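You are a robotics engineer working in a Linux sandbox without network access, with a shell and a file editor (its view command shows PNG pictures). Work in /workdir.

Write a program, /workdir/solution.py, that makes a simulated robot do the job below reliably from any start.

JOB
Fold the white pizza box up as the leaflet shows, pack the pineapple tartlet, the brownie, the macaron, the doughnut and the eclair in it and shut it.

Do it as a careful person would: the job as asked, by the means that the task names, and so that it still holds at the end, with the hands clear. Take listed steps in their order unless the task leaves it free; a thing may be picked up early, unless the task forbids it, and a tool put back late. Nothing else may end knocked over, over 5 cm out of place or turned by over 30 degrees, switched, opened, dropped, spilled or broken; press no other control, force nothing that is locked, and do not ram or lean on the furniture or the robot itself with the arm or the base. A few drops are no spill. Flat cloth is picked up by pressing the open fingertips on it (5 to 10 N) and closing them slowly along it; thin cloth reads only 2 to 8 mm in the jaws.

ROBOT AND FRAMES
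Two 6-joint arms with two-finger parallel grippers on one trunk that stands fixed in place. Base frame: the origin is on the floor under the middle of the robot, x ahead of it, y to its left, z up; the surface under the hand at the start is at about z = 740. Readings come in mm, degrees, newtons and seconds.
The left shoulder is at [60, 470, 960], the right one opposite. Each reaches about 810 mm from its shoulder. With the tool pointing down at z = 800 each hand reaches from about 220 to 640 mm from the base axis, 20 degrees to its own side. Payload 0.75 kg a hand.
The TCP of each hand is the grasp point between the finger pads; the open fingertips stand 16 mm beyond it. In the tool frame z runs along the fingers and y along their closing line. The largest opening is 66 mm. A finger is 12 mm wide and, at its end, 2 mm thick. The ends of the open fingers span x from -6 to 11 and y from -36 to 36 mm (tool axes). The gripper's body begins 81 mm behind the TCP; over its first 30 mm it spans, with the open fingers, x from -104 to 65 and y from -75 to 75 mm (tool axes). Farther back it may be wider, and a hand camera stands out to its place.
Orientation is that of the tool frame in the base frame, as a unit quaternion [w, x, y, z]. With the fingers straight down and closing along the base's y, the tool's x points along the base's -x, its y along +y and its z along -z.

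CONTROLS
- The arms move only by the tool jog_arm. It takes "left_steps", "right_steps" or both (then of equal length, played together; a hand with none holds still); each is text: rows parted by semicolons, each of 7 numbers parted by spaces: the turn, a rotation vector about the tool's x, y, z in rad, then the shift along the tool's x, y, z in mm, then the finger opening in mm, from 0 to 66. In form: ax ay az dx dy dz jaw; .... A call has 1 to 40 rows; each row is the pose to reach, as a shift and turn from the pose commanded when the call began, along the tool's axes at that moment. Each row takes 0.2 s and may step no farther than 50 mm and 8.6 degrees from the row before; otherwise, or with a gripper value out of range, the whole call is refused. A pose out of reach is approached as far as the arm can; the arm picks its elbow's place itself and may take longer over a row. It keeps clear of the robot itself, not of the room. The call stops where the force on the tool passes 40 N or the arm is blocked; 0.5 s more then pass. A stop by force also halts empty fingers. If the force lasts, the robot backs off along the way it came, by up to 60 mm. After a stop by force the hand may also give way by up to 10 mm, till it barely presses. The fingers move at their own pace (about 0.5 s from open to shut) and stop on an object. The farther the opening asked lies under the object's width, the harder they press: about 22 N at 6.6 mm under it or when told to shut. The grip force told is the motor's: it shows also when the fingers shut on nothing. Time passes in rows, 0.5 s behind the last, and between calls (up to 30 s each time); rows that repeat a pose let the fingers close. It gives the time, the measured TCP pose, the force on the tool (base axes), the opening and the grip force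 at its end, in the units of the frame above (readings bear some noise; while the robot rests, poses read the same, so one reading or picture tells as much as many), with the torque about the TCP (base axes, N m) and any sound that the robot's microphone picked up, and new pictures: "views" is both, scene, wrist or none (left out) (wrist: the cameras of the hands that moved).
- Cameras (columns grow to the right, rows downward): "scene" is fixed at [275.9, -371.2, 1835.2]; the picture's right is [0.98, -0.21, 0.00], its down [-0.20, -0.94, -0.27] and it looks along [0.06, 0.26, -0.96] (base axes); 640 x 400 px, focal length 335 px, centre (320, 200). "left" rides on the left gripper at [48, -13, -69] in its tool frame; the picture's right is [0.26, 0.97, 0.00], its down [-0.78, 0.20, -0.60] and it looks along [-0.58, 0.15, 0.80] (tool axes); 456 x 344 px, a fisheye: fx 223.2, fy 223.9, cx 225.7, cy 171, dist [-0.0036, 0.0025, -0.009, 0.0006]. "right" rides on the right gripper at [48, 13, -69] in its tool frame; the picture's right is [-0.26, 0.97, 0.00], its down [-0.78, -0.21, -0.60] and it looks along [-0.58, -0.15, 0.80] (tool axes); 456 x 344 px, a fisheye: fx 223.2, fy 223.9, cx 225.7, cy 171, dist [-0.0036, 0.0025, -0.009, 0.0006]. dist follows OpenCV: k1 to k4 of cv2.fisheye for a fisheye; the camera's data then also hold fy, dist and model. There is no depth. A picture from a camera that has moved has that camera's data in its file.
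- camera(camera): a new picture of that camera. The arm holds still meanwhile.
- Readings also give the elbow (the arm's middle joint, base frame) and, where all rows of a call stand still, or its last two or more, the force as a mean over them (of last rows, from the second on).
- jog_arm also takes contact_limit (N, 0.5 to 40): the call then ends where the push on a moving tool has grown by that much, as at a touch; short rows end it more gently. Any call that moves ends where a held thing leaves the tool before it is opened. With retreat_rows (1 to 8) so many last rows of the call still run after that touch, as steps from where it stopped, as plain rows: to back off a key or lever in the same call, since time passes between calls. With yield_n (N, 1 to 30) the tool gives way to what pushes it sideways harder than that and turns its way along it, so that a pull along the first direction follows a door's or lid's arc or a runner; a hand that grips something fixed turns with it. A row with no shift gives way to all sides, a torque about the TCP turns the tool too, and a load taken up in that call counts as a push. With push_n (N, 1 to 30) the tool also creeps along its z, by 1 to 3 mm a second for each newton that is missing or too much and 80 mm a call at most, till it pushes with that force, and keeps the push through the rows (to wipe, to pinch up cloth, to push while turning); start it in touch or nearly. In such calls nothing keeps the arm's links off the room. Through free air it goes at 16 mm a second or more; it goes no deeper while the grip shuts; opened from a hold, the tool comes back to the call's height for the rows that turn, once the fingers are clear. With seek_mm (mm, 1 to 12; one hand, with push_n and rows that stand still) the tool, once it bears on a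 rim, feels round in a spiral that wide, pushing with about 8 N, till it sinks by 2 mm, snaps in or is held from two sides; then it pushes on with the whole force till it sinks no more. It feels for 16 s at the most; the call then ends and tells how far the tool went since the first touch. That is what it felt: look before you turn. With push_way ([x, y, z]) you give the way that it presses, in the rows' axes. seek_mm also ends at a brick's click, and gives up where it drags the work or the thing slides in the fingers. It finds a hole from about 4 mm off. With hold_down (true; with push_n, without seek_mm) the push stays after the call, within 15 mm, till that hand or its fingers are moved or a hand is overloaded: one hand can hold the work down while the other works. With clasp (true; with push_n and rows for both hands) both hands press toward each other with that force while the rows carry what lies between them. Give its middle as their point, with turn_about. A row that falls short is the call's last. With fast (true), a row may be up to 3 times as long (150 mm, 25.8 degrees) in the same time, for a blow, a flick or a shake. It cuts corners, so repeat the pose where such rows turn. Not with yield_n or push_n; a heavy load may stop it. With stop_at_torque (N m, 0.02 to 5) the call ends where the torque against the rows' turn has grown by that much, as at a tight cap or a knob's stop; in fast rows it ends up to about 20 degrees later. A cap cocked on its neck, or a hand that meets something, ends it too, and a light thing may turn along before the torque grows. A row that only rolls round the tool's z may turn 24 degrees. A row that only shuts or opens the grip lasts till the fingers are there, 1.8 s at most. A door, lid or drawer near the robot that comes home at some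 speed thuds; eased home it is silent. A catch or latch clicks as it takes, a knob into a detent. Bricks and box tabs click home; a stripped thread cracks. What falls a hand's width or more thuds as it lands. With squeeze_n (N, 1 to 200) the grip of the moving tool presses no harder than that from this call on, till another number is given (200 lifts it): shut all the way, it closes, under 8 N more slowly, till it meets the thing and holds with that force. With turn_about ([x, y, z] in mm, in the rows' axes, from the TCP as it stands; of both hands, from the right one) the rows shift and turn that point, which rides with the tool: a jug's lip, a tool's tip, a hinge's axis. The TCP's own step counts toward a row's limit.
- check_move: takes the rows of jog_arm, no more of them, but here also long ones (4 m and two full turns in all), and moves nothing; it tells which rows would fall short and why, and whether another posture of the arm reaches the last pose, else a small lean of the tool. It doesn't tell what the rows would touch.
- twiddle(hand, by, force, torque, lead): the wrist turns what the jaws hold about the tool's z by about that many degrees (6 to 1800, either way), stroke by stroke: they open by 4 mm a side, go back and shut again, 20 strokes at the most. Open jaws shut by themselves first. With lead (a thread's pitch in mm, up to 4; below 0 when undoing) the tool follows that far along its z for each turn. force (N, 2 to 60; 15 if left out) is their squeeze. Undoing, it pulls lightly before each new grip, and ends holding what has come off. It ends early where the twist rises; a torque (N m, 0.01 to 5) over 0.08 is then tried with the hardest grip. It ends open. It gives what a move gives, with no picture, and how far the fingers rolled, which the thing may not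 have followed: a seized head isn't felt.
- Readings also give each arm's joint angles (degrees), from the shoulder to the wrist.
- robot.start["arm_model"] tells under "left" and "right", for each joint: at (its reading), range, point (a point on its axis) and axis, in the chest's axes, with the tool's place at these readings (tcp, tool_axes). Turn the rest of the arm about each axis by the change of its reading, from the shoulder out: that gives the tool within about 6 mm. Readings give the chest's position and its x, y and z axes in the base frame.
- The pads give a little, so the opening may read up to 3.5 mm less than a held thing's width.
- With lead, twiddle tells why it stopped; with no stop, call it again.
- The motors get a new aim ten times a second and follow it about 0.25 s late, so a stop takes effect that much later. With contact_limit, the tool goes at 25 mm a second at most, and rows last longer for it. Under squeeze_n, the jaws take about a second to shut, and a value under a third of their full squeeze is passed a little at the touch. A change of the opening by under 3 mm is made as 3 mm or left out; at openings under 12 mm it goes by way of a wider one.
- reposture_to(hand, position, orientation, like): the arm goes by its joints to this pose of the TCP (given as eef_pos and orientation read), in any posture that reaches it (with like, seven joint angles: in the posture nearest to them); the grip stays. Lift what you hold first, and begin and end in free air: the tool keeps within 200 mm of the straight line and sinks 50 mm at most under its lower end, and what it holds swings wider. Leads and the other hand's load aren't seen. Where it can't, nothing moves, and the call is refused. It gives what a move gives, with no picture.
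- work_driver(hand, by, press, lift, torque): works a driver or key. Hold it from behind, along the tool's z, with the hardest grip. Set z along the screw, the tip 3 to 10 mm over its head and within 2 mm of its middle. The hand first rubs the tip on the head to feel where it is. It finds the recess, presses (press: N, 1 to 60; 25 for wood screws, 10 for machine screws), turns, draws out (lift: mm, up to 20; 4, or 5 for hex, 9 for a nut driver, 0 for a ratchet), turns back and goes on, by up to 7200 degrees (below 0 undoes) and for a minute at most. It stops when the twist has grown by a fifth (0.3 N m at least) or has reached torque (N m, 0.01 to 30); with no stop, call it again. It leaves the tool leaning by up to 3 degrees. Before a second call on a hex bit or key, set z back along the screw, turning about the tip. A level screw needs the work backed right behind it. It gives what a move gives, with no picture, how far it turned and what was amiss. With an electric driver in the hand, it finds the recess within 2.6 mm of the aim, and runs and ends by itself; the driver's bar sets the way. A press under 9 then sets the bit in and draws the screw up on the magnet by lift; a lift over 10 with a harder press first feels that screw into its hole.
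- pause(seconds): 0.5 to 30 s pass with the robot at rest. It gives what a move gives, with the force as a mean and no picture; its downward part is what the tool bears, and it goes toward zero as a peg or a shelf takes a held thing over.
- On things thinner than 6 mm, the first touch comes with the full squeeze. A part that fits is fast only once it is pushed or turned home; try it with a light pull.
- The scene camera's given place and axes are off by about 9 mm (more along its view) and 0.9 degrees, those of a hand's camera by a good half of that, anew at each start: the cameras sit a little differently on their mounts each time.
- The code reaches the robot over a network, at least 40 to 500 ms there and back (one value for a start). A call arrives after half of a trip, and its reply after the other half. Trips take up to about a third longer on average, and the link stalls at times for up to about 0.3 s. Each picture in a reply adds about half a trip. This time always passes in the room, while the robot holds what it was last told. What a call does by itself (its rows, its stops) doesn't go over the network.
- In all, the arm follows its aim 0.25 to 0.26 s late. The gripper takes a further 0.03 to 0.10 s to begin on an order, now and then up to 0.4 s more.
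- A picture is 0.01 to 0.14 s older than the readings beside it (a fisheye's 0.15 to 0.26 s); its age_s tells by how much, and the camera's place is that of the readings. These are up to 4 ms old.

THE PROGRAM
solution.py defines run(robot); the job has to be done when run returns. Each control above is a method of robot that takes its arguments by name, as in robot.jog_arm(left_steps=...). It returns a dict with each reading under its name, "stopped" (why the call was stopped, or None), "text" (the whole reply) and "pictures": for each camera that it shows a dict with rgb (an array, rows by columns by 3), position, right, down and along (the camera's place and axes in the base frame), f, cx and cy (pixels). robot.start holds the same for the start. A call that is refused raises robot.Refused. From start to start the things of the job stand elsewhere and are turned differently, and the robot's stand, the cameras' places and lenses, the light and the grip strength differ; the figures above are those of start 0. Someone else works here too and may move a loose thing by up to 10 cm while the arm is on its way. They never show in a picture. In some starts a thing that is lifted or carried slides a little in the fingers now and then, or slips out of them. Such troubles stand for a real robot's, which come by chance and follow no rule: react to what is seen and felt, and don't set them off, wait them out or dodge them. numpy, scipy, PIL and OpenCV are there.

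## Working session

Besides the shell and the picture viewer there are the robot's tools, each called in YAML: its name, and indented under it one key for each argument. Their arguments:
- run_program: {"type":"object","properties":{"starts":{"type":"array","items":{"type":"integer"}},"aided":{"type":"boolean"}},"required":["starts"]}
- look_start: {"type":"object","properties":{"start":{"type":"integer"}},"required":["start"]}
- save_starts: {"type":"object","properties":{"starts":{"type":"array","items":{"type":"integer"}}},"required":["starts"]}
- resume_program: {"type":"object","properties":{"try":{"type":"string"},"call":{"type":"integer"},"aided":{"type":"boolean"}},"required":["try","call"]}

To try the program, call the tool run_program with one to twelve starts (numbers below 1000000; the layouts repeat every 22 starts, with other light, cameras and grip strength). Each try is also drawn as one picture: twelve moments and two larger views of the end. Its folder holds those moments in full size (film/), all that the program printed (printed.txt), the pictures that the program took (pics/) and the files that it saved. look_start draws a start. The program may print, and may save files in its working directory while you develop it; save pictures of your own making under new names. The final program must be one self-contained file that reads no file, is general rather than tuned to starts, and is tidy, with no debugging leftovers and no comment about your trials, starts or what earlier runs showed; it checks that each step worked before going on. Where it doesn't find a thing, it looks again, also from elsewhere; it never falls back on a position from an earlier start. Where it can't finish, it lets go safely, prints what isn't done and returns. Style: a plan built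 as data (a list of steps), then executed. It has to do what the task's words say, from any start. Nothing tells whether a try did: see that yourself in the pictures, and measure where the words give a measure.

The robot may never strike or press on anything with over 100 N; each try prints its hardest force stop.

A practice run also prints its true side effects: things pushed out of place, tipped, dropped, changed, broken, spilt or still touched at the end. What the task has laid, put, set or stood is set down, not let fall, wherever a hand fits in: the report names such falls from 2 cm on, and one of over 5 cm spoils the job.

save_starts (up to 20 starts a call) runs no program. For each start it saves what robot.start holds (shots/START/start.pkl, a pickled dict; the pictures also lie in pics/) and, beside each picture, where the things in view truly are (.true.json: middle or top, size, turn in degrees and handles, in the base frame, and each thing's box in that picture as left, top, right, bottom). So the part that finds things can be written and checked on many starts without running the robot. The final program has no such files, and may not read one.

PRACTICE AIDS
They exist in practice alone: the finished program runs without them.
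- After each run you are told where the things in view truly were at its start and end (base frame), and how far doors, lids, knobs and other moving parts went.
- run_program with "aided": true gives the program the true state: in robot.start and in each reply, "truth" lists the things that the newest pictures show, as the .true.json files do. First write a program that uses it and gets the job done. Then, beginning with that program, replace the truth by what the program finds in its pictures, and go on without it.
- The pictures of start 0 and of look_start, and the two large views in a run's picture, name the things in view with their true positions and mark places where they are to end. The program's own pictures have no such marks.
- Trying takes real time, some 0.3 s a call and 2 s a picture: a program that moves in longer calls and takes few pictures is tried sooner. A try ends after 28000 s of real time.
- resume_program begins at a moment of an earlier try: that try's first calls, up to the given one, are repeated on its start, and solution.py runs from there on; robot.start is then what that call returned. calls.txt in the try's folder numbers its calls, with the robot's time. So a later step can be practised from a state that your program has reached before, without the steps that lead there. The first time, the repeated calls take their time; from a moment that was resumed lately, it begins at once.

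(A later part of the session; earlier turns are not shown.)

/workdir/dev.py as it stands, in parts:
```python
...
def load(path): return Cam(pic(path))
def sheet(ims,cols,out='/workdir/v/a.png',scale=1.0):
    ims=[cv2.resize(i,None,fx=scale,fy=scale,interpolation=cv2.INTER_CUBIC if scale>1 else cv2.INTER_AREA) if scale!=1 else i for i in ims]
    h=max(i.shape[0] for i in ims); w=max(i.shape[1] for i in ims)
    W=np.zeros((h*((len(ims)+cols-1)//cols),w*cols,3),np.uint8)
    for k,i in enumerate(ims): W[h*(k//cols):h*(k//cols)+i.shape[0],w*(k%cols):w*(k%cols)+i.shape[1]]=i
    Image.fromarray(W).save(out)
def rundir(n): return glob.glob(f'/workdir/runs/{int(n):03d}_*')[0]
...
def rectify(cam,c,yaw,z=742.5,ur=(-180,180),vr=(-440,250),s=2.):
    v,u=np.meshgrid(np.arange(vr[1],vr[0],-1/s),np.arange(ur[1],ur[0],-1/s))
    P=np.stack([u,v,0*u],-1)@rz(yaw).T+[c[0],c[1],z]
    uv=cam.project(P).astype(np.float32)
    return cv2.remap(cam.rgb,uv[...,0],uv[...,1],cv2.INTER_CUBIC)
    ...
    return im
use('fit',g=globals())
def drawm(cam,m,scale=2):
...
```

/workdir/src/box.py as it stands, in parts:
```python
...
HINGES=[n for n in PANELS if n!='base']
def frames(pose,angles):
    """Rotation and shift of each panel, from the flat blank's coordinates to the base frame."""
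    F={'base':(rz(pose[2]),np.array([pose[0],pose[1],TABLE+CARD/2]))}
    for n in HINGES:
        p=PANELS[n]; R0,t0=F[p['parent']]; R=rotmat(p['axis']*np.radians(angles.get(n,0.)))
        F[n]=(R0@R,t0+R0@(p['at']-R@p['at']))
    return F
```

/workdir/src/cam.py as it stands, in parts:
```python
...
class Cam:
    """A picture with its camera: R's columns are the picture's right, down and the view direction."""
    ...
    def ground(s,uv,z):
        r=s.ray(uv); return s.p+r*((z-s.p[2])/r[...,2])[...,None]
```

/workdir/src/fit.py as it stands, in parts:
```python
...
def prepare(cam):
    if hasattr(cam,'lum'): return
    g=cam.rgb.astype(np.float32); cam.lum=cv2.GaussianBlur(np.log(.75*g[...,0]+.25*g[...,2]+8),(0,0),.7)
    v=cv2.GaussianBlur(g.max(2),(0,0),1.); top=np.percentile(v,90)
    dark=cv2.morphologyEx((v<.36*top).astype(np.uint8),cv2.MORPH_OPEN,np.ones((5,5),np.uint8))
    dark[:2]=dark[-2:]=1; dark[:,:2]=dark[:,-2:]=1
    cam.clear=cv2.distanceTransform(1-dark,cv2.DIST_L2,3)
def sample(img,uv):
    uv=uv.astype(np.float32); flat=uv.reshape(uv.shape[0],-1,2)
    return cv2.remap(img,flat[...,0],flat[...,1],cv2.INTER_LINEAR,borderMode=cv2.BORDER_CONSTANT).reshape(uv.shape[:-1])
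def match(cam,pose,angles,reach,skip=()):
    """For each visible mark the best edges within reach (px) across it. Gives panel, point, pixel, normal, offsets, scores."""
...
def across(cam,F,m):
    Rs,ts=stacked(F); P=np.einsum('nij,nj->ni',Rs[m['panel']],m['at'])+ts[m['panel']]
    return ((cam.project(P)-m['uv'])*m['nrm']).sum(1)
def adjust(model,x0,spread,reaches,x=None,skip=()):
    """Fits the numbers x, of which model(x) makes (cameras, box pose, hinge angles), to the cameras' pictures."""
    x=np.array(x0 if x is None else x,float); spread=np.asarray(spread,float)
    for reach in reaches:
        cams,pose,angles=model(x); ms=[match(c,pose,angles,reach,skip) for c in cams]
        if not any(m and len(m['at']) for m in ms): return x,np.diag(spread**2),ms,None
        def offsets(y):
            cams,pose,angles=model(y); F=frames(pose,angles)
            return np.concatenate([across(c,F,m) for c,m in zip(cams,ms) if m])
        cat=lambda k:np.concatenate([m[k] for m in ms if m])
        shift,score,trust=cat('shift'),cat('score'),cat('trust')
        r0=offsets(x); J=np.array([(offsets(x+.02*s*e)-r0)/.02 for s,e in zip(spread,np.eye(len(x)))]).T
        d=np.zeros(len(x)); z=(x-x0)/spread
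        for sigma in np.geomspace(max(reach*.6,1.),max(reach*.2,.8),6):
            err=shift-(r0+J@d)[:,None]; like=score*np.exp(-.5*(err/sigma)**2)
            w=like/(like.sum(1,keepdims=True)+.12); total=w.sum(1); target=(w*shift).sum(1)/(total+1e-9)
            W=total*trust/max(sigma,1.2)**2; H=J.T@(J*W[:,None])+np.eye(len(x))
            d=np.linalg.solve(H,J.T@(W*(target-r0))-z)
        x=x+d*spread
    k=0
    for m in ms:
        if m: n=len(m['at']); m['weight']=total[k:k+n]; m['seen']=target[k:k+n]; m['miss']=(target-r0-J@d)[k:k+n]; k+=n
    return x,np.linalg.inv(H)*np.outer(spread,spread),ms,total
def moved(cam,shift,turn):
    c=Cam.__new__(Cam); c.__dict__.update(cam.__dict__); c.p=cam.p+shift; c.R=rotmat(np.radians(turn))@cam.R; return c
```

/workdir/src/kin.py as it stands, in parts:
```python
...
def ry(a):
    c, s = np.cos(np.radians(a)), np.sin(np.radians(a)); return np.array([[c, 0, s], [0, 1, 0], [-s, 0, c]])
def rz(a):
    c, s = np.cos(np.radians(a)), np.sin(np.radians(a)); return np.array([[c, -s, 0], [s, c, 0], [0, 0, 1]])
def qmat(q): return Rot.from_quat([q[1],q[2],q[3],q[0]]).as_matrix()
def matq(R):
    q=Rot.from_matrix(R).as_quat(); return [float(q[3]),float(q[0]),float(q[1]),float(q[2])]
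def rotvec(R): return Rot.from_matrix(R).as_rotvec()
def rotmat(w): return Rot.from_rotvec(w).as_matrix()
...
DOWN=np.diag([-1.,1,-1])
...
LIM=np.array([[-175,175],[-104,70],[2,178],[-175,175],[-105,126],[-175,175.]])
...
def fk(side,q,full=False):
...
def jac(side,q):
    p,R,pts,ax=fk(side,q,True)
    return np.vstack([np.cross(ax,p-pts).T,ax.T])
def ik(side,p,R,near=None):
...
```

```bash
cd /workdir
python3 - <<'E'
s=open('/workdir/src/fit.py').read()
a=s.index('def adjust('); b=s.index('def moved(')
s=s[:a]+'''def adjust(model,x0,cov,reaches,x=None,skip=()):
    """Fits the numbers x, of which model(x) makes (cameras, box pose, hinge angles), to the cameras' pictures."""
    x=np.array(x0 if x is None else x,float); info=np.linalg.inv(cov)
    for reach in reaches:
        cams,pose,angles=model(x); ms=[match(c,pose,angles,reach,skip) for c in cams]
        if not any(m and len(m['at']) for m in ms): return np.array(x0,float),cov,[None]*len(cams)
        def offsets(y):
            cams,pose,angles=model(y); F=frames(pose,angles)
            return np.concatenate([across(c,F,m) for c,m in zip(cams,ms) if m])
        cat=lambda k:np.concatenate([m[k] for m in ms if m])
        shift,score,trust=cat('shift'),cat('score'),cat('trust')
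        r0=offsets(x); J=np.array([(offsets(x+.02*e)-r0)/.02 for e in np.eye(len(x))]).T
        d=np.zeros(len(x))
        for sigma in np.geomspace(max(reach*.6,1.),max(reach*.2,.8),6):
            err=shift-(r0+J@d)[:,None]; like=score*np.exp(-.5*(err/sigma)**2)
            w=like/(like.sum(1,keepdims=True)+.12); total=w.sum(1); target=(w*shift).sum(1)/(total+1e-9)
            W=total*trust/max(sigma,1.2)**2; H=J.T@(J*W[:,None])+info
            d=np.linalg.solve(H,J.T@(W*(target-r0))-info@(x-x0))
        x=x+d
    k=0
    for m in ms:
        if m: n=len(m['at']); m['weight']=total[k:k+n]; m['seen']=target[k:k+n]; m['miss']=(target-r0-J@d)[k:k+n]; k+=n
    return x,np.linalg.inv(H),ms
'''+s[b:]+'''
def finger_marks(width):
    """Points on the fingers' outline as the hand's camera sees it, with their tangents and a point inside (tool axes)."""
    lines=[((7.89,2.43,15.56),(.206,.423,-1),np.linspace(4,38,8)),((-1.75,.17,15.37),(-.357,.098,-1),np.linspace(4,45,8)),
           ((7.89,.17,15.56),(-9.64,0,-.2),np.linspace(.25,.75,3))]
    out=[]
    for s in (-1,1):
        m=np.array([1,s,1])
        out+=[((np.array(a)+t*np.array(b)+[0,width/2,0])*m,np.array(b)*m,np.array([2,width/2+3,0])*m) for a,b,ts in lines for t in ts]
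    return [np.array(x) for x in zip(*out)]
'''
open('/workdir/src/fit.py','w').write(s)
E
cat > src/world.py <<'E'
class World:
    """What is known of the arms' errors, the cameras' mounts and the box, as a mean and a covariance."""
    PART={'left':slice(0,15),'right':slice(15,30),'scene':slice(30,36)}
    BOX=slice(36,39+len(HINGES))
    def __init__(s):
        arm=[1,.7,.7,2.5,2.5,2.5]+[4,4,3]+[4,4,4,.5,.5,.5]
        s.x=np.zeros(s.BOX.stop); s.P=np.diag(np.array(arm+arm+[7,7,10,.7,.7,.7]+[20,20,5]+[.3]*len(HINGES))**2.)
    @property
    def pose(s): return s.x[36:39].copy()
    @property
    def angles(s): return dict(zip(HINGES,s.x[39:]))
    def spread(s,name): i=39+HINGES.index(name); return np.sqrt(s.P[i,i])
    def reset(s,i,value,spread):
        s.x[i]=value; s.P[i,:]=0; s.P[:,i]=0; s.P[i,i]=spread**2
    def expect(s,spread=10.,**angles):
        for n,a in angles.items(): s.reset(39+HINGES.index(n),a,spread)
    def loosen(s,mm=3.,deg=1.5,hinges=2.):
        i=np.arange(s.BOX.start,s.BOX.stop); s.P[i,i]+=np.array([mm,mm,deg]+[hinges]*len(HINGES))**2
    def tool(s,side,q,x=None):
        c=(s.x if x is None else x)[s.PART[side]]; p,R=fk(side,q+c[:6]); return p+c[6:9],R
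    def solve(s,side,p,R,near=None):
        c=s.x[s.PART[side]]; q=ik(side,p-c[6:9],R,near); return None if q is None else q-c[:6]
    def camera(s,name,cam,q,x):
        c=x[s.PART[name]]
        if name=='scene': return moved(cam,c[:3],c[3:])
        p0,R0=fk(name,q); p,R=s.tool(name,q,x); out=moved(cam,0,np.zeros(3))
        out.p=p+R@(R0.T@(cam.p-p0)+c[9:12]); out.R=R@rotmat(np.radians(c[12:]))@R0.T@cam.R
        return out
    def see_fingers(s,side,cam,q,width):
        p0,R0=fk(side,q); own=moved(cam,0,np.zeros(3)); own.p,own.R=R0.T@(cam.p-p0),R0.T@cam.R
        i=np.arange(len(s.x))[s.PART[side]][9:]; P,T,S=finger_marks(width); grey=cam.rgb.astype(np.float32).mean(2)
        m=s.x[i].copy(); info=np.linalg.inv(s.P[np.ix_(i,i)]); at=lambda m:moved(own,m[:3],m[3:]).project
        for reach in (22,10,4,2):
            uv=at(m)(P); n=(at(m)(P+.1*T)-uv)[:,::-1]*[1,-1]; n/=np.linalg.norm(n,axis=1)[:,None]
            n*=np.sign(((uv-at(m)(S))*n).sum(1))[:,None]
            off=np.arange(-reach-4,reach+4.01,.25); prof=sample(grey,uv[:,None]+n[:,None]*off[None,:,None])
            rise=ndimage.gaussian_filter1d(prof,3,axis=1,order=1)[:,16:-16]*(prof[:,4:-28]<.45*np.percentile(grey,90))
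            r=off[16:-16][rise.argmax(1)]; J=np.array([((at(m+.02*e)(P)-uv)*n).sum(1)/.02 for e in np.eye(6)]).T; d=np.zeros(6)
            for sigma in np.geomspace(reach,max(reach/5,.5),5):
                w=(rise.max(1)>2)/(1+((r-J@d)/sigma)**2)**2; H=J.T@(J*w[:,None])/max(sigma,1.)**2+info
                d=np.linalg.solve(H,J.T@(w*r)/max(sigma,1.)**2-info@(m-s.x[i]))
            m+=d
        if w.mean()>.5: s.condition(np.eye(len(s.x))[i],s.P[np.ix_(i,i)],m-s.x[i],np.linalg.inv(H))
        return w.mean()
    def condition(s,A,S,change,C):
        K=s.P@A.T@np.linalg.inv(S); s.x=s.x+K@change; s.P=s.P-K@(S-C)@K.T; s.P=(s.P+s.P.T)/2
    def see(s,shots,reaches=(12,7,4,3),skip=(),keep=True):
        """shots: (camera's name, Cam, joint readings). Brings the knowledge in line with the pictures."""
        for n,c,q in shots: prepare(c)
        cams=[s.camera(n,c,q,s.x) for n,c,q in shots]; k=6*len(cams)
        A=np.zeros((k+3+len(HINGES),len(s.x))); A[k:,s.BOX]=np.eye(3+len(HINGES))
        for j,(n,c,q) in enumerate(shots):
            for i in np.arange(len(s.x))[s.PART[n]]:
                y=s.x.copy(); y[i]+=.05; d=s.camera(n,c,q,y)
                A[6*j:6*j+6,i]=np.r_[d.p-cams[j].p,np.degrees(rotvec(d.R@cams[j].R.T))]/.05
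        S=A@s.P@A.T+np.diag(np.r_[np.tile([.6]*3+[.15]*3,len(cams)),np.full(3+len(HINGES),.01)]**2)
        y0=np.r_[np.zeros(k),s.x[s.BOX]]
        model=lambda y:([moved(c,y[6*j:6*j+3],y[6*j+3:6*j+6]) for j,c in enumerate(cams)],y[k:k+3],dict(zip(HINGES,y[k+3:])))
        y,C,ms=adjust(model,y0,S,reaches,skip=skip)
        if keep: s.condition(A,S,y-y0,C)
        return model(y)[0],ms
E
cat > src/arm.py <<'E'
STIFF=np.array([.75,4.6,4.,.17,.65,.18])
def gravity2(side,q):
    p,R,pts,ax=fk(side,q,True)
    ms=[(0.8,pts[1]+(pts[2]-pts[1])*.68),(0.79,pts[2]+(pts[3]-pts[2])*.37),(0.42,pts[3]-(pts[3]-pts[2])*.17),(0.115,pts[3]+R[:,2]*47),(0.75,pts[3]+R[:,2]*110)]
    return sum(ax[1]@np.cross((c-pts[1])/1000,[0,0,-9.81*m]) for m,c in ms)
def play(side,q):
    g=gravity2(side,q)
    return np.array([0,.13+.16*g,.17,0,.08,0]),np.array([.13,.67+.06*g,.37,.14,.22,.17])
class Trouble(Exception): pass
class Way:
    """A waypoint: a fingertip's place, the tool's axes, the opening, which tip (0 between both, or +-1), a force to exert."""
    def __init__(s,at,R,jaw=0.,finger=0,force=(0,0,0),speed=120.,rest=0,free=False):
        s.at=np.array(at,float); s.R=R; s.jaw=jaw; s.finger=finger; s.force=np.array(force,float); s.speed=speed; s.rest=rest; s.free=free
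    def but(s,**kw):
        w=Way(s.at,s.R); w.__dict__.update(s.__dict__); w.rest=0; w.free=False; w.__dict__.update({k:np.array(v,float) if k in ('at','force') else v for k,v in kw.items()}); return w
    def plus(s,d,**kw): return s.but(at=s.at+d,**kw)
    def tip(s): return np.array([3.,s.finger*(s.jaw/2+.5),15.6])
    def tcp(s): return s.at-s.R@s.tip()
def blend(a,b,t):
    mix=lambda u,v:u+(v-u)*t
    return Way(mix(a.at,b.at),a.R@rotmat(rotvec(a.R.T@b.R)*t),mix(a.jaw,b.jaw),mix(a.finger,b.finger),mix(a.force,b.force))
class Arm:
    def __init__(s,side,world,o):
        s.side=side; s.world=world; s.read(o); s.cmd=s.q.copy(); s.aim=s.q.copy(); s.goal=s.q.copy(); s.dir=np.zeros(6); s.jaw=s.width; s.force=np.zeros(3); s.finger=0
    def read(s,o):
        s.width=o[s.side+'_width']; s.felt=np.array(o[s.side+'_ft_force']); s.grip=o[s.side+'_finger_force']
        q=np.delete(o[s.side+'_joint angles'],2); p,R=fk(s.side,q); J=jac(s.side,q)[:3]*np.pi/180
        s.q=q+np.linalg.lstsq(J,np.array(o[s.side+'_eef_pos'])-p,rcond=None)[0]
    def way(s,q=None,finger=None):
        p,R=s.world.tool(s.side,s.goal if q is None else q); w=Way(p,R,s.jaw,s.finger if finger is None else finger,s.force); w.at=p+R@w.tip(); return w
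    def here(s,finger=None): return s.way(s.q,finger)
    def joints(s,w,near=None):
        q=s.world.solve(s.side,w.tcp(),w.R,near)
        if q is None or q[2]<27 or np.any(q<LIM[:,0]+2) or np.any(q>LIM[:,1]-2): raise Trouble(f'{s.side} hand cannot reach {np.round(w.at)} {q}')
        return q
    def leg(s,a,qa,b,n):
        """n steps from a to b as (joints, joints with the force's share, opening)."""
        out=[]; q=qa; qb=s.joints(b) if b.free else None
        for k in range(1,n+1):
            w=blend(a,b,k/n); q=qa+(qb-qa)*k/n if b.free else s.joints(w,q)
            p,R=fk(s.side,q); wrench=np.r_[w.force/1000,np.cross(R@w.tip(),w.force)/1000]
            out.append((q,q+jac(s.side,q).T@wrench/STIFF,w.jaw))
        return out
    def count(s,a,qa,b):
        n=max(np.linalg.norm(b.at-a.at)/(b.speed*.2),np.degrees(np.linalg.norm(rotvec(a.R.T@b.R)))/6.5,np.linalg.norm(b.force-a.force)/2,abs(b.jaw-a.jaw)/25,1)
        n=int(np.ceil(n))
        while True:
            poses=[fk(s.side,q) for q in [qa]+[x[0] for x in s.leg(a,qa,b,n)]]
            worst=max(max(np.linalg.norm(p1-p0)/26,np.degrees(np.linalg.norm(rotvec(R0.T@R1)))/6.6) for (p0,R0),(p1,R1) in zip(poses,poses[1:]))
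            if worst<=1: return n
            n=int(np.ceil(n*worst))
    def rows(s,steps):
        p0,R0=fk(s.side,s.cmd); out=[]; pl,Rl=p0,R0
        for goal,aim,jaw in steps:
            d=aim-s.aim; s.dir=np.where(np.abs(d)>0.02,np.sign(d),s.dir); s.aim,s.goal,s.jaw=aim,goal,jaw
            middle,half=play(s.side,goal); want=aim-middle+half*s.dir; p,R=fk(s.side,want)
            over=max(np.linalg.norm(p-pl)/48,np.degrees(np.linalg.norm(rotvec(Rl.T@R)))/8.3,1)
            s.cmd=s.cmd+(want-s.cmd)/over; pl,Rl=fk(s.side,s.cmd)
            out.append([*rotvec(R0.T@Rl),*(R0.T@(pl-p0)),min(max(jaw,0),66)])
        return '; '.join(' '.join('%.5f'%x for x in r) for r in out)
class Rig:
    def __init__(s,robot):
        s.robot=robot; s.world=World(); s.last=robot.start; s.arm={k:Arm(k,s.world,robot.start) for k in ('left','right')}
    def got(s,o):
        s.last=o
        for a in s.arm.values(): a.read(o)
        if o['stopped']: print('STOP',o['stopped'])
        return o
    def sync(s,side):
        a=s.arm[side]; p,R=fk(side,a.q); s.got(s.robot.reposture_to(hand=side,position=[float(x) for x in p],orientation=matq(R)))
        a.cmd=ik(side,p,R,a.q); a.aim=a.q.copy(); a.goal=a.q.copy()
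    def move(s,views='none',options={},**paths):
        paths={k:v if isinstance(v,list) else [v] for k,v in paths.items()}
        steps={k:[] for k in paths}; now={k:(s.arm[k].way(),s.arm[k].goal) for k in paths}
        for i in range(max(map(len,paths.values()))):
            nxt={k:v[i] if i<len(v) and v[i] is not None else now[k][0].but() for k,v in paths.items()}
            n=max(s.arm[k].count(*now[k],nxt[k]) for k in paths); rest=max(w.rest for w in nxt.values())
            for k in paths:
                leg=s.arm[k].leg(*now[k],nxt[k],n); steps[k]+=leg+leg[-1:]*rest; now[k]=(nxt[k],leg[-1][0])
        total=len(steps[k])
        for k in paths: s.arm[k].force=now[k][0].force; s.arm[k].finger=now[k][0].finger
        for i in range(0,total,40):
            rows={k+'_steps':s.arm[k].rows(v[i:i+40]) for k,v in steps.items()}
            o=s.got(s.robot.jog_arm(views=views if i+40>=total else 'none',**rows,**options))
        return o
    def shots(s,*names):
        out=[]
        for n in names:
            o=s.robot.camera(camera=n); out.append((n,Cam(o['pictures'][n]),s.arm[n].q.copy() if n in s.arm else None))
            if 'truth' in o: s.truth=o['truth']
        return out
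def aimed(heading,tilt,roll=0.):
    """Tool axes: fingers tilted from straight down toward the heading; at roll 0 the small camera is on the underside."""
    return rz(heading)@ry(-tilt)@DOWN@rz(roll)
E
cat > src/dbg.py <<'E'
import pickle,os
np.set_printoptions(precision=1,suppress=True,linewidth=170)
TN={'right side':'sideN','left side':'sideF','right front ear':'fearN','left front ear':'fearF','right back ear':'bearN','left back ear':'bearF','front wall':'front','wall top':'top','inner wall':'inner','back wall':'back','right lid wing':'wingN','left lid wing':'wingF'}
def true_state(o):
    T=o.get('truth') or []
    if isinstance(T,dict): T=T['things']
    out={}
    for t in T:
        n=t['name'].replace('white pizza box','').strip()
        if n=='': out['pose']=[*t['centre'],(t['yaw']%360)-180,t.get('tilt')]
        elif 'now' in t: out[TN.get(n,n)]=t['now']
    return out
def say(rig,tag=''):
    o=rig.last
    print(tag,'t',o['t'],*[f"| {k[0]} {a.here().at} off {a.here().at-a.way().at} F {a.felt} w {a.width}" for k,a in rig.arm.items()],true_state(o),*[l for l in o['text'].split('\n') if 'ound' in l or 'click' in l])
def save(rig,name):
    pickle.dump(dict(x=rig.world.x,P=rig.world.P,arms={k:{n:v for n,v in a.__dict__.items() if n!='world'} for k,a in rig.arm.items()}),open(name+'.pkl','wb'))
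def restore(rig,d):
    rig.world.x,rig.world.P=d['x'],d['P']
    for k,v in d['arms'].items(): rig.arm[k].__dict__.update(v)
E
cat > src/e3.py <<'E'
def run(robot):
    rig=Rig(robot); W=rig.world; L,R=rig.arm['left'],rig.arm['right']
    T=true_state(robot.start); print(T); W.x[36:39]=T['pose'][0],T['pose'][1],T['pose'][3]
    for k in ('left','right'):
        print(W.see_fingers(k,Cam(robot.start['pictures'][k]),rig.arm[k].q,rig.arm[k].width),W.x[W.PART[k]])
    for k in rig.arm: rig.sync(k)
    c=np.r_[W.pose[:2],0]
    looks=[((-70,190,850),-50,25,0,66,(-70,-260,850),40,10,0,66),
           ((30,160,830),-60,30,80,40,(40,-170,830),60,25,-80,40),
           ((-60,130,820),-40,10,-30,66,(-60,-190,820),50,5,20,66)]
    for a,h,t,r,j,a2,h2,t2,r2,j2 in looks:
        o=rig.move(views='wrist',left=Way(c+a,aimed(h,t,r),j,free=True,rest=2),right=Way(c+a2,aimed(h2,t2,r2),j2,free=True,rest=2))
        for k in rig.arm:
            cam=Cam(o['pictures'][k]); a=rig.arm[k]; f=W.see_fingers(k,cam,a.q,a.width)
            cams,ms=W.see([(k,cam,a.q)],(24,14,8,4,3)); print(k,f,len(ms[0]['weight']),ms[0]['weight'].mean(),W.x[W.PART[k]],W.pose)
    print(np.sqrt(np.diag(W.P)))
    say(rig); print(o.keys()); save(rig,'s1'); print(os.getcwd(),os.listdir('.'),os.path.exists('/workdir/dev.py'))
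E
cat > build.sh <<'E'
#!/bin/bash
cd /workdir/src; cat kin.py cam.py box.py fit.py world.py arm.py dbg.py "$@" > /workdir/solution.py
E
./build.sh e3.py; sed -i "s/^use('fit',g=globals())/use('fit','world','arm','dbg',g=globals()); np.set_printoptions(precision=2)/" dev.py
cat > /tmp/t.py <<'E'
import sys,time; sys.path.insert(0,'/workdir')
from dev import *
L=pickle.load(open(rundir(5)+'/log.pkl','rb'))
W=World(); W.x[36:39]=426,-47,-4
for i in (0,22,1,23,2,24,3,25,5,27):
    s,q,o=L[i]; a=Arm(s,W,o); cam=Cam(o['pictures'][s]); t=time.time()
    f=W.see_fingers(s,cam,a.q,a.width) if a.width>30 else 0
    cams,ms=W.see([(s,cam,a.q)],(24,14,8,4,3)); print(s,round(f,2),ms[0]['weight'].mean().round(2),W.x[W.PART[s]],W.pose,round(time.time()-t,2))
print(np.sqrt(np.diag(W.P)))
E
python3 /tmp/t.py
```

```text
left 0.82 0.79 [-0.    0.05  0.   -0.01 -1.51  0.07 -0.15  0.13 -0.43  4.62 -0.18 -6.33 -0.    0.   -0.45] [429.87 -50.35  -4.98] 0.1
right 0.76 0.85 [ 0.52 -0.02 -0.07 -2.88 -1.06 -1.02 -0.54  0.78 -0.12 -1.34  4.29  0.92  0.46  0.2  -0.46] [431.64 -51.07  -4.64] 0.09
left 0.43 0.85 [-0.07  0.03 -0.15  0.33 -1.53 -0.18  0.43 -0.51 -1.11  4.3  -0.36 -6.54 -0.09  0.28 -0.5 ] [431.63 -51.49  -4.76] 0.09
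right 0.13 0.84 [ 0.75  0.19 -0.16 -2.85 -1.02 -0.71 -0.84 -0.31  0.46 -1.4   4.8   1.07  0.74  0.18 -0.31] [430.81 -51.23  -4.95] 0.08
left 0.48 0.85 [ 0.15 -0.21  0.36  0.25 -1.85  0.08  0.71  0.38 -0.64  4.29 -0.38 -6.6  -0.1   0.3  -0.51] [429.72 -50.13  -4.73] 0.08
right 0.23 0.84 [ 0.93  0.25 -0.23 -2.85 -1.02 -0.78 -0.9  -0.51  0.44 -1.39  4.81  1.07  0.75  0.17 -0.31] [429.81 -49.82  -4.73] 0.08
left 0 0.78 [ 0.11 -0.18  0.15  0.21 -1.72 -0.12  0.69  0.44 -1.7   4.31 -0.53 -6.5  -0.17  0.26 -0.55] [430.38 -50.07  -4.82] 0.09
right 0 0.8 [ 0.89  0.23 -0.35 -2.87 -0.86 -0.62 -0.88 -0.42 -0.12 -1.38  4.76  1.08  0.73  0.17 -0.32] [430.19 -50.11  -4.85] 0.07
left 0.51 0.82 [ 0.1  -0.26  0.23  0.23 -1.74 -0.16  0.75  0.3  -1.95  4.3  -0.59 -6.44 -0.2   0.24 -0.5 ] [430.22 -49.94  -4.87] 0.09
right 0.1 0.82 [ 0.84  0.15 -0.27 -2.88 -0.89 -0.73 -0.92  0.07 -0.58 -1.4   4.77  1.11  0.73  0.17 -0.32] [430.59 -49.98  -4.82] 0.1
[ 0.36  0.28  0.32  0.17  0.23  0.35  3.77  2.93  1.88  0.19  0.34  0.36  0.12  0.11  0.16  0.35  0.31  0.43  0.2   0.34  0.39  3.77  2.94  1.82  0.22  0.35  0.43  0.13
  0.13  0.18  7.    7.   10.    0.7   0.7   0.7   3.26  3.6   0.37  0.22  0.28  0.29  0.2   0.23  0.29  0.27  0.27  0.29  0.29  0.25  0.28  0.27  0.28]
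```

```bash
cd /workdir && cat > /tmp/t.py <<'E'
import sys,time; sys.path.insert(0,'/workdir')
from dev import *
from scipy.optimize import least_squares
np.set_printoptions(precision=3)
L=pickle.load(open(rundir(5)+'/log.pkl','rb'))
for s in ('left','right'):
    D=[o for sd,q,o in L if sd==s]
    d=[]
    for o in D:
        q=np.delete(o[s+'_joint angles'],2); p,R=fk(s,q); c=Cam(o['pictures'][s]); Rq=qmat(o[s+'_orientation']); pe=np.array(o[s+'_eef_pos'])
        d.append(np.r_[pe-p,R.T@(pe-p),Rq.T@(c.p-pe),np.degrees(rotvec(R.T@Rq)),o['pictures'][s]['age_s']])
    d=np.array(d); print(d.mean(0)); print(d.std(0))
    Rm=Rot.from_matrix([qmat(o[s+'_orientation']).T@Cam(o['pictures'][s]).R for o in D]); print(Rm.mean().as_matrix().T.round(4).tolist(), np.degrees((Rm*Rm.mean().inv()).as_rotvec()).std(0))
    print(d[:8])
E
python3 /tmp/t.py
```

```text
[ -0.177   0.256   0.215  -0.06   -0.098  -0.319  47.703 -12.586 -69.438  -0.008  -0.066  -0.042   0.228]
[0.3   0.261 0.274 0.344 0.284 0.25  0.224 0.269 0.162 0.049 0.049 0.064 0.009]
[[0.2573, 0.9663, 0.0009], [-0.7757, 0.2071, -0.5962], [-0.5763, 0.1527, 0.8028]] [0.083 0.089 0.043]
[[ -0.329   0.29   -0.01    0.334  -0.283  -0.03   47.372 -12.592 -69.382  -0.026  -0.118   0.059   0.214]
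 [ -0.088   0.668   0.624  -0.345   0.264  -0.809  47.605 -13.287 -69.201   0.103  -0.121  -0.054   0.221]
 [  0.258   0.895  -0.221  -0.91   -0.279   0.106  48.078 -12.639 -69.301  -0.038  -0.072  -0.12    0.231]
 [ -0.027   0.13    0.404   0.072  -0.049  -0.416  47.558 -12.867 -69.589   0.047  -0.059  -0.069   0.233]
 [ -0.305   0.544   0.437   0.023  -0.419  -0.635  48.073 -12.256 -69.661  -0.004  -0.079  -0.044   0.24 ]
 [ -0.153   0.322   0.058   0.337   0.021  -0.129  47.496 -12.276 -69.415  -0.038  -0.078  -0.14    0.214]
 [  0.051   0.252   0.733   0.177  -0.113  -0.748  48.019 -12.467 -69.6    -0.042  -0.122  -0.078   0.224]
 [ -0.286   0.207  -0.144   0.009  -0.381   0.013  47.791 -12.537 -69.445  -0.055  -0.046  -0.047   0.232]]
[ -0.351  -0.161   0.283  -0.057  -0.03   -0.368  47.792  12.525 -69.149   0.006  -0.055   0.052   0.173]
[0.328 0.304 0.342 0.391 0.396 0.31  0.882 0.749 0.248 0.064 0.069 0.067 0.01 ]
[[-0.2554, 0.9668, -0.0003], [-0.7758, -0.2051, -0.5967], [-0.577, -0.1522, 0.8025]] [0.087 0.113 0.041]
[[ -0.069  -0.402  -0.063   0.397   0.114   0.004  48.402  11.67  -69.461  -0.08   -0.012   0.14    0.183]
 [  0.211  -0.509   0.493  -0.32   -0.26   -0.613  46.729  12.502 -69.612  -0.     -0.065   0.084   0.168]
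 [  0.071  -0.756  -0.215  -0.026  -0.789   0.012  46.876  12.079 -69.097   0.119   0.062   0.006   0.181]
 [ -0.348  -0.373   0.42    0.303   0.281  -0.516  48.741  12.012 -68.632  -0.012  -0.05    0.012   0.188]
 [ -0.111  -0.106   0.73    0.06   -0.004  -0.743  46.884  11.945 -69.342  -0.066  -0.102   0.059   0.164]
 [ -0.415   0.144   0.681  -0.32    0.121  -0.735  48.969  12.6   -68.897   0.007   0.032  -0.059   0.17 ]
 [ -0.182  -0.536   0.014   0.487  -0.285  -0.046  47.461  11.711 -69.135   0.072  -0.015  -0.003   0.177]
 [ -1.124   0.302  -0.027  -0.845  -0.8    -0.033  48.384  13.706 -69.284   0.089  -0.173  -0.002   0.182]]
```

```bash
cd /workdir && python3 - <<'E'
s=open('/workdir/src/world.py').read()
s=s.replace("""    def __init__(s):
        arm=""","""    def __init__(s,start):
        s.mount={}
        for k in ('left','right'):
            p,R=fk(k,joint_readings(k,start)); cam=Cam(start['pictures'][k]); s.mount[k]=R.T@(cam.p-p),R.T@cam.R
        arm=""")
s=s.replace("""        p0,R0=fk(name,q); p,R=s.tool(name,q,x); out=moved(cam,0,np.zeros(3))
        out.p=p+R@(R0.T@(cam.p-p0)+c[9:12]); out.R=R@rotmat(np.radians(c[12:]))@R0.T@cam.R
""","""        p,R=s.tool(name,q,x); out=moved(cam,0,np.zeros(3)); at,axes=s.mount[name]
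        out.p=p+R@(at+c[9:12]); out.R=R@rotmat(np.radians(c[12:]))@axes
""")
s=s.replace("p0,R0=fk(side,q); own=moved(cam,0,np.zeros(3)); own.p,own.R=R0.T@(cam.p-p0),R0.T@cam.R","own=moved(cam,0,np.zeros(3)); own.p,own.R=s.mount[side]")
s=s.replace("def see_fingers(s,side,cam,q,width)","def see_fingers(s,side,cam,width)")
s="""def joint_readings(side,o):
    q=np.delete(o[side+'_joint angles'],2); p,R=fk(side,q); J=jac(side,q)[:3]*np.pi/180
    return q+np.linalg.lstsq(J,np.array(o[side+'_eef_pos'])-p,rcond=None)[0]
"""+s
open('/workdir/src/world.py','w').write(s)
s=open('/workdir/src/arm.py').read()
s=s.replace("""        q=np.delete(o[s.side+'_joint angles'],2); p,R=fk(s.side,q); J=jac(s.side,q)[:3]*np.pi/180
        s.q=q+np.linalg.lstsq(J,np.array(o[s.side+'_eef_pos'])-p,rcond=None)[0]
""","        s.q=joint_readings(s.side,o)\n").replace("World()","World(robot.start)")
open('/workdir/src/arm.py','w').write(s)
s=open('/workdir/src/e3.py').read()
s=s.replace("rig.arm[k].q,rig.arm[k].width","rig.arm[k].width").replace("cam,a.q,a.width","cam,a.width")
open('/workdir/src/e3.py','w').write(s)
E
cat > /tmp/t.py <<'E'
import sys,time; sys.path.insert(0,'/workdir')
from dev import *
for i in range(22):
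    st=pickle.load(open(f'shots/{i}/start.pkl','rb')); W=World(st)
    print(i,*[f"{W.mount[k][0]} {W.see_fingers(k,Cam(st['pictures'][k]),st[k+'_width']):.2f} {W.x[W.PART[k]][9:]}" for k in ('left','right')])
L=pickle.load(open(rundir(5)+'/log.pkl','rb'))
W=World(pickle.load(open(f'shots/10/start.pkl','rb'))); W.x[36:39]=426,-47,-4
for i in (0,22,1,23,2,24,3,25,5,27):
    s,q,o=L[i]; a=Arm(s,W,o); cam=Cam(o['pictures'][s]); t=time.time()
    f=W.see_fingers(s,cam,a.width) if a.width>30 else 0
    cams,ms=W.see([(s,cam,a.q)],(24,14,8,4,3)); print(s,round(f,2),ms[0]['weight'].mean().round(2),W.x[W.PART[s]],W.pose,round(time.time()-t,2))
E
python3 /tmp/t.py
```

```text
0 [ 48.27 -12.84 -69.5 ] 0.87 [ 6.75  4.52 -5.46 -0.35 -0.03  0.12] [ 48.76  13.24 -69.17] 0.44 [0. 0. 0. 0. 0. 0.]
1 [ 48.04 -12.74 -69.34] 0.77 [-5.7   1.14 -0.84 -0.26 -0.34  0.1 ] [ 43.59  11.22 -61.27] 0.39 [0. 0. 0. 0. 0. 0.]
2 [ 48.1  -12.81 -69.4 ] 0.80 [-5.52  3.67  0.44 -0.22 -0.06  0.29] [ 48.92  12.58 -69.16] 0.80 [-5.55  0.15  0.49 -0.11 -0.43  0.08]
3 [ 47.76 -13.07 -69.36] 0.78 [ 9.52  2.51 -9.55 -0.34  0.07  0.05] [ 48.02  11.73 -69.27] 0.77 [-1.56  3.44 -1.06 -0.18 -0.42  0.19]
4 [ 47.73 -12.89 -69.23] 0.78 [-6.2   2.6  -2.64 -0.03 -0.12 -0.19] [ 47.35  11.77 -69.09] 0.80 [-0.78  2.88 -1.38 -0.47 -0.13  0.25]
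5 [ 47.95 -12.86 -69.67] 0.86 [  0.59 -10.12   4.85   0.22  -0.     0.22] [ 47.21  11.92 -69.2 ] 0.91 [-2.72 -0.68  4.66  0.09 -0.03 -0.13]
6 [ 47.61 -12.67 -69.47] 0.79 [-5.94 -0.26  1.86 -0.25 -0.29  0.21] [ 47.33  12.15 -69.46] 0.91 [-0.68 10.03 -2.84 -0.08  0.   -0.07]
7 [ 48.3  -12.71 -69.49] 0.82 [ 1.62  0.34  1.81 -0.09 -0.03  0.1 ] [ 48.7   13.28 -69.34] 0.85 [ 7.77  1.48 -8.36  0.43 -0.09 -0.46]
8 [ 48.16 -12.44 -69.39] 0.86 [ 3.17 -1.57 -1.58  0.04  0.05  0.19] [ 48.66  12.79 -69.46] 0.80 [-2.57 -1.73 -1.89 -0.03 -0.04 -0.17]
9 [ 48.03 -12.84 -69.55] 0.69 [-7.78 -4.59  1.65  0.17 -0.4  -0.08] [ 48.2   12.29 -68.09] 0.83 [  5.3    4.44 -12.17  -0.25  -0.17   0.39]
10 [ 47.3  -12.57 -69.37] 0.85 [ 4.78 -0.26 -6.37  0.01  0.03 -0.33] [ 47.07  11.9  -69.47] 0.87 [ 0.05  4.14  1.23  0.39  0.03 -0.4 ]
11 [ 48.26 -12.54 -69.39] 0.82 [ 0.94 -2.72 -8.78 -0.03 -0.3   0.17] [ 48.81  12.86 -69.38] 0.87 [ 5.42 -4.09 -1.32  0.09  0.18  0.03]
12 [ 47.81 -12.83 -69.72] 0.80 [ 3.96  0.32 -7.33 -0.03 -0.06 -0.3 ] [ 49.07  11.92 -69.06] 0.89 [ 1.31  1.41 -5.52  0.04 -0.06  0.07]
13 [ 48.1  -12.36 -69.49] 0.79 [ 1.76 -0.51 -1.95 -0.11 -0.08 -0.14] [ 48.31  13.79 -69.18] 0.90 [ 0.32 -0.1  -2.89  0.07 -0.06  0.1 ]
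14 [ 47.84 -13.17 -69.55] 0.84 [ 2.18  0.65 -7.93 -0.25 -0.09  0.  ] [ 47.43  11.62 -69.24] 0.68 [ 6.92  6.88 -9.61 -0.17  0.14 -0.2 ]
15 [ 48.23 -12.5  -69.4 ] 0.78 [ 1.03 -0.89  1.11 -0.17 -0.06  0.09] [ 48.89  13.45 -69.1 ] 0.83 [-2.8  -6.39 -0.19 -0.24 -0.17  0.38]
16 [ 47.92 -12.88 -69.66] 0.81 [ 2.06  1.82 -0.39 -0.19  0.15  0.07] [ 48.88  11.86 -69.14] 0.88 [-2.63  1.15  0.76 -0.06 -0.2   0.13]
17 [ 47.67 -13.15 -69.35] 0.81 [ 0.44 -2.61 -5.01 -0.1   0.13  0.08] [ 47.85  11.57 -69.45] 0.93 [ 1.58  1.24 -1.79 -0.11  0.07  0.15]
18 [ 47.63 -12.65 -69.39] 0.81 [ 0.57  3.67  1.2  -0.09  0.24 -0.04] [ 47.18  11.77 -69.15] 0.79 [-0.9  -1.72 -4.64  0.02 -0.11  0.56]
19 [ 48.17 -12.83 -69.58] 0.76 [-3.68  8.23  2.09 -0.41 -0.04  0.08] [ 48.82  12.36 -69.34] 0.83 [ 4.57  5.3  -4.98 -0.35  0.16  0.25]
20 [ 47.6  -12.21 -69.64] 0.89 [ 1.32 -1.22  5.09  0.29 -0.03 -0.23] [ 46.74  13.1  -69.46] 0.93 [-1.   -5.12 -0.93  0.17 -0.12 -0.05]
21 [ 47.51 -12.71 -69.28] 0.76 [ 1.94  4.28 -5.36  0.03  0.24 -0.25] [ 46.64  12.51 -69.1 ] 0.86 [-0.24  0.41 -2.68  0.01  0.1   0.05]
left 0.83 0.79 [-0.    0.05 -0.    0.11 -1.49  0.07 -0.16  0.14 -0.41  4.83 -0.39 -6.13 -0.01 -0.03 -0.41] [429.92 -50.47  -4.87] 0.11
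right 0.79 0.85 [ 0.51 -0.02 -0.06 -2.77 -1.06 -1.13 -0.54  0.67 -0.12 -0.05  4.17  0.99  0.4   0.13 -0.39] [431.5  -51.04  -4.63] 0.09
left 0.84 0.85 [-0.09  0.03 -0.12  0.4  -1.58 -0.28  0.45 -0.47 -1.03  4.55 -0.52 -6.44 -0.07  0.23 -0.43] [431.47 -51.4   -4.81] 0.09
right 0.91 0.84 [ 0.53  0.15 -0.1  -2.7  -0.93 -1.14 -0.66  0.58  0.66 -0.06  4.69  1.19  0.68  0.07 -0.24] [431.02 -51.64  -4.88] 0.08
left 0.91 0.85 [ 0.1  -0.26  0.46  0.31 -1.9   0.1   0.54 -0.49 -0.61  4.54 -0.56 -6.46 -0.08  0.24 -0.45] [429.74 -50.38  -4.63] 0.09
right 0.87 0.84 [ 0.77  0.19 -0.1  -2.71 -1.02 -1.13 -0.74  0.35  0.84 -0.08  4.68  1.21  0.68  0.09 -0.24] [429.62 -50.21  -4.66] 0.08
left 0 0.78 [ 0.09 -0.23  0.24  0.27 -1.76 -0.1   0.54 -0.41 -1.61  4.56 -0.67 -6.39 -0.13  0.2  -0.49] [430.22 -50.5   -4.76] 0.09
right 0 0.81 [ 0.7   0.1  -0.09 -2.69 -0.95 -1.08 -0.69  0.53 -0.09 -0.09  4.72  1.23  0.7   0.08 -0.23] [430.08 -50.58  -4.77] 0.08
left 0.85 0.82 [ 0.06 -0.31  0.32  0.31 -1.78 -0.2   0.57 -0.64 -1.87  4.53 -0.72 -6.28 -0.16  0.18 -0.5 ] [430.15 -50.43  -4.8 ] 0.1
right 0.82 0.82 [ 0.65  0.05 -0.12 -2.7  -0.94 -1.19 -0.79  0.77 -0.75 -0.14  4.72  1.32  0.7   0.09 -0.23] [430.65 -50.15  -4.74] 0.1
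```

```bash
cd /workdir && python3 - <<'E'
s=open('/workdir/src/world.py').read()
a=s.index("    def __init__(s,start):"); b=s.index("        arm=")
s=s[:a]+"    def __init__(s):\n"+s[b:]
s=s.replace("s.mount[","MOUNT[").replace("[4,4,4,.5,.5,.5]","[5,5,5,.5,.5,.5]")
s='''def nominal_mount(s):
    U,_,V=np.linalg.svd(np.array([[.2564*s,.9665,0],[-.7757,.2061*s,-.5965],[-.5767,.1525*s,.8026]]).T)
    return np.array([48,-12.7*s,-69.3]),U@V
MOUNT={'left':nominal_mount(1),'right':nominal_mount(-1)}
'''+s
open('/workdir/src/world.py','w').write(s)
s=open('/workdir/src/arm.py').read().replace("World(robot.start)","World()")
open('/workdir/src/arm.py','w').write(s)
E
./build.sh e3.py
```

```text
(no output)
```

run_program:
  starts: [10]
  aided: true

```text
start 10: the program ran to its end; ended at 16 s after 5 calls; force stops 0; side effects: none; picture: runs/006_start10/film.png
truly, at the start (base frame, mm): white pizza box middle [426.0, -47.0, 741.0], turned 176.0 degrees; pineapple tartlet middle [353.0, 271.0, 756.0], turned -76.0 degrees; white pizza box inside top [426.0, -49.0, 743.0], turned 176.0 degrees; brownie middle [329.0, 370.0, 755.0], turned -64.0 degrees; macaron middle [433.0, 284.0, 756.0], turned -76.0 degrees; doughnut middle [508.0, 310.0, 754.0], turned -76.0 degrees; eclair middle [449.0, 397.0, 755.0], turned -68.0 degrees; white pizza box right side middle [299.0, -37.0, 741.0], turned to 0.0 degrees (shut 90.0, open 0.0); white pizza box right front ear middle [310.0, 95.0, 741.0], turned to -0.0 degrees (shut 90.0, open 0.0); white pizza box front wall middle [436.0, 85.0, 741.0], turned to -0.0 degrees (shut 90.0, open 0.0); white pizza box wall top middle [439.0, 113.0, 741.0], turned to -0.0 degrees (shut 90.0, open 0.0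); white pizza box right back ear middle [289.0, -169.0, 741.0], turned to 0.0 degrees (shut 90.0, open 0.0); white pizza box inner wall middle [441.0, 142.0, 741.0], turned to 0.0 degrees (shut 90.0, open 0.0); baking tray middle [417.0, 338.0, 746.0], turned -76.0 degrees; white pizza box back wall middle [416.0, -179.0, 741.0], turned to -0.0 degrees (shut 90.0, open 0.0); white pizza box left side middle [553.0, -57.0, 741.0], turned to 0.0 degrees (shut 90.0, open 0.0)
truly, at the end (base frame, mm): white pizza box middle [426.0, -47.0, 741.0], turned 176.0 degrees; pineapple tartlet middle [353.0, 271.0, 756.0], turned -76.0 degrees; white pizza box inside top [426.0, -49.0, 743.0], turned 176.0 degrees; brownie middle [329.0, 370.0, 755.0], turned -64.0 degrees; macaron middle [433.0, 284.0, 756.0], turned -76.0 degrees; doughnut middle [508.0, 310.0, 754.0], turned -76.0 degrees; eclair middle [449.0, 397.0, 755.0], turned -68.0 degrees; white pizza box right front ear middle [310.0, 95.0, 741.0], turned to -0.0 degrees (shut 90.0, open 0.0); white pizza box front wall middle [436.0, 85.0, 741.0], turned to -0.0 degrees (shut 90.0, open 0.0); white pizza box back wall middle [416.0, -179.0, 741.0], turned to -0.0 degrees (shut 90.0, open 0.0); white pizza box wall top middle [439.0, 113.0, 741.0], turned to -0.0 degrees (shut 90.0, open 0.0); white pizza box lid middle [406.0, -306.0, 741.0], turned to 0.0 degrees (shut 90.0, open 0.0); white pizza box inner wall middle [441.0, 142.0, 741.0], turned to 0.0 degrees (shut 90.0, open 0.0); white pizza box right back ear middle [289.0, -169.0, 741.0], turned to 0.0 degrees (shut 90.0, open 0.0); white pizza box right lid wing middle [289.0, -300.0, 741.0], turned to 0.0 degrees (shut 90.0, open 0.0); white pizza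 box right side middle [299.0, -37.0, 741.0], turned to 0.0 degrees (shut 90.0, open 0.0)
truly, parts that move: white pizza box right side turns from 90 (shut) to 0 (open) degrees: 0 at the start, 0 to 0 on the way, 0 at the end; white pizza box right front ear turns from 90 (shut) to 0 (open) degrees: -0 at the start, -0 to -0 on the way, -0 at the end; white pizza box front wall turns from 90 (shut) to 0 (open) degrees: -0 at the start, -0 to -0 on the way, -0 at the end; white pizza box wall top turns from 90 (shut) to 0 (open) degrees: -0 at the start, -0 to -0 on the way, -0 at the end; white pizza box right back ear turns from 90 (shut) to 0 (open) degrees: 0 at the start, 0 to 0 on the way, 0 at the end; white pizza box inner wall turns from 90 (shut) to 0 (open) degrees: 0 at the start, 0 to 0 on the way, 0 at the end; white pizza box back wall turns from 90 (shut) to 0 (open) degrees: -0 at the start, -0 to -0 on the way, -0 at the end; white pizza box left side turns from 90 (shut) to 0 (open) degrees: 0 at the start, 0 to 0 on the way, 0 at the end
{'pose': [426.0, -47.0, 741.0, -4.0, 0], 'sideN': 0.0, 'fearN': -0.0, 'front': -0.0, 'top': -0.0, 'bearN': 0.0, 'inner': 0.0, 'back': -0.0, 'sideF': 0.0}
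0.8572105045012691 [ 0.   0.   0.   0.   0.   0.   0.   0.   0.   4.2  0.  -6.5  0.1  0.  -0.4]
0.8590415532281559 [ 0.   0.   0.   0.   0.   0.   0.   0.   0.  -0.9  3.4  1.   0.4  0.1 -0.4]
left 0.803656040912642 121 0.8204950118771666 [ 0.   0.1  0.  -0.1 -1.8 -0.1 -0.2  0.1 -0.7  4.2 -0.2 -6.4 -0.  -0.  -0.5] [430.8 -49.6  -5. ]
right 0.8687372019313209 125 0.8067707467736084 [ 0.5  0.  -0.  -2.9 -1.  -1.1 -0.4  1.1 -0.2 -0.9  3.6  1.   0.6  0.1 -0.4] [431.9 -51.   -4.8]
left 0.8259084094619961 108 0.8217834367613461 [ 0.1 -0.1 -0.   0.2 -1.6 -0.1  0.2 -0.9 -1.2  4.1 -0.6 -6.3 -0.2  0.  -0.6] [431.3 -50.7  -4.7]
right 0.7480169125965244 90 0.8128952764499603 [ 0.6 -0.  -0.1 -2.9 -1.  -1.  -0.6  0.8 -0.4 -1.   3.7  1.1  0.6  0.2 -0.4] [431.5 -50.3  -4.7]
left 0.8466405957154749 71 0.8382620901647566 [ 0.  -0.1 -0.   0.2 -1.6 -0.1  0.4 -0.7 -1.6  4.  -0.5 -6.3 -0.2  0.  -0.6] [431.6 -50.4  -4.8]
right 0.9344809276449236 106 0.8163390644769782 [ 0.6  0.1 -0.1 -2.8 -1.  -1.2 -0.6  0.8 -0.2 -1.1  3.7  1.   0.6  0.2 -0.4] [431.5 -50.4  -4.8]
[ 0.5  0.4  0.5  0.3  0.4  0.7  3.8  3.3  2.2  0.2  0.3  0.3  0.1  0.1  0.1  0.5  0.4  0.5  0.3  0.4  0.6  3.8  3.3  2.1  0.2  0.3  0.3  0.1  0.1  0.1  7.   7.  10.
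  0.7  0.7  0.7  3.5  3.9  0.4  0.3  0.3  0.3  0.2  0.2  0.3  0.3  0.3  0.3  0.3  0.3  0.3  0.3  0.3]
 t 15.5 | l [365.2  83.4 818.7] off [-0.9  0.4 -1.2] F [-6.6  9.   0.8] w 65.1 | r [ 366.1 -238.   821. ] off [ 0.2 -1.   1.2] F [10.8  6.7 -4.2] w 66.1 {'pose': [426.0, -47.0, 741.0, -4.0, 0], 'fearN': -0.0, 'front': -0.0, 'back': -0.0, 'top': -0.0, 'lid': 0.0, 'inner': 0.0, 'bearN': 0.0, 'wingN': 0.0, 'sideN': 0.0}
dict_keys(['stopped', 'text', 't', 'left_eef_pos', 'left_orientation', 'left_ft_force', 'left_mean force', 'left_torque', 'left_width', 'left_finger_force', 'left_joint angles', 'left_elbow', 'right_eef_pos', 'right_orientation', 'right_ft_force', 'right_mean force', 'right_torque', 'right_width', 'right_finger_force', 'right_joint angles', 'right_elbow', "left joints allow a turn about the tool's z of", "right joints allow a turn about the tool's z of", 'chest position', 'chest axes', 'truth', 'pictures'])
/workdir/runs/006_start10 ['.link', 'solution.py', 's1.pkl', 'printed.txt', 'pics'] True
```

```bash
cd /workdir && cat > /tmp/t.py <<'E'
import sys,time; sys.path.insert(0,'/workdir')
from dev import *
c=load('shots/0/pics/000_scene'); print(c.ground(np.array([[234,26],[300,388],[117,45]]),833))
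c=load('shots/2/pics/000_scene'); print(c.ground(np.array([[147,91],[21,168]]),833))
c=load('shots/10/pics/000_scene'); print(c.ground(np.array([[250,305],[551,205]]),833))
ims=[]
for i in range(22):
    c=load(f'shots/{i}/pics/000_scene'); im=rectify(c,(0,0),0,740,(100,1000),(-750,550),.24)
    for x in (200,400,600,800): im[int((1000-x)*.24),::4]=(255,0,0)
    for y in (-400,0,400): im[::4,int((550-y)*.24)]=(255,0,0)
    cv2.putText(im,str(i),(5,20),0,.7,(255,255,0),2); ims.append(im)
sheet(ims,5)
E
python3 /tmp/t.py
```

```text
[[ 169.21  605.48  833.  ]
 [ 171.24 -600.19  833.  ]
 [-249.41  612.56  833.  ]]
[[ 204.01  618.78  833.  ]
 [-207.76  631.79  833.  ]]
[[ 164.71  612.42  833.  ]
 [-223.83 -595.21  833.  ]]
```

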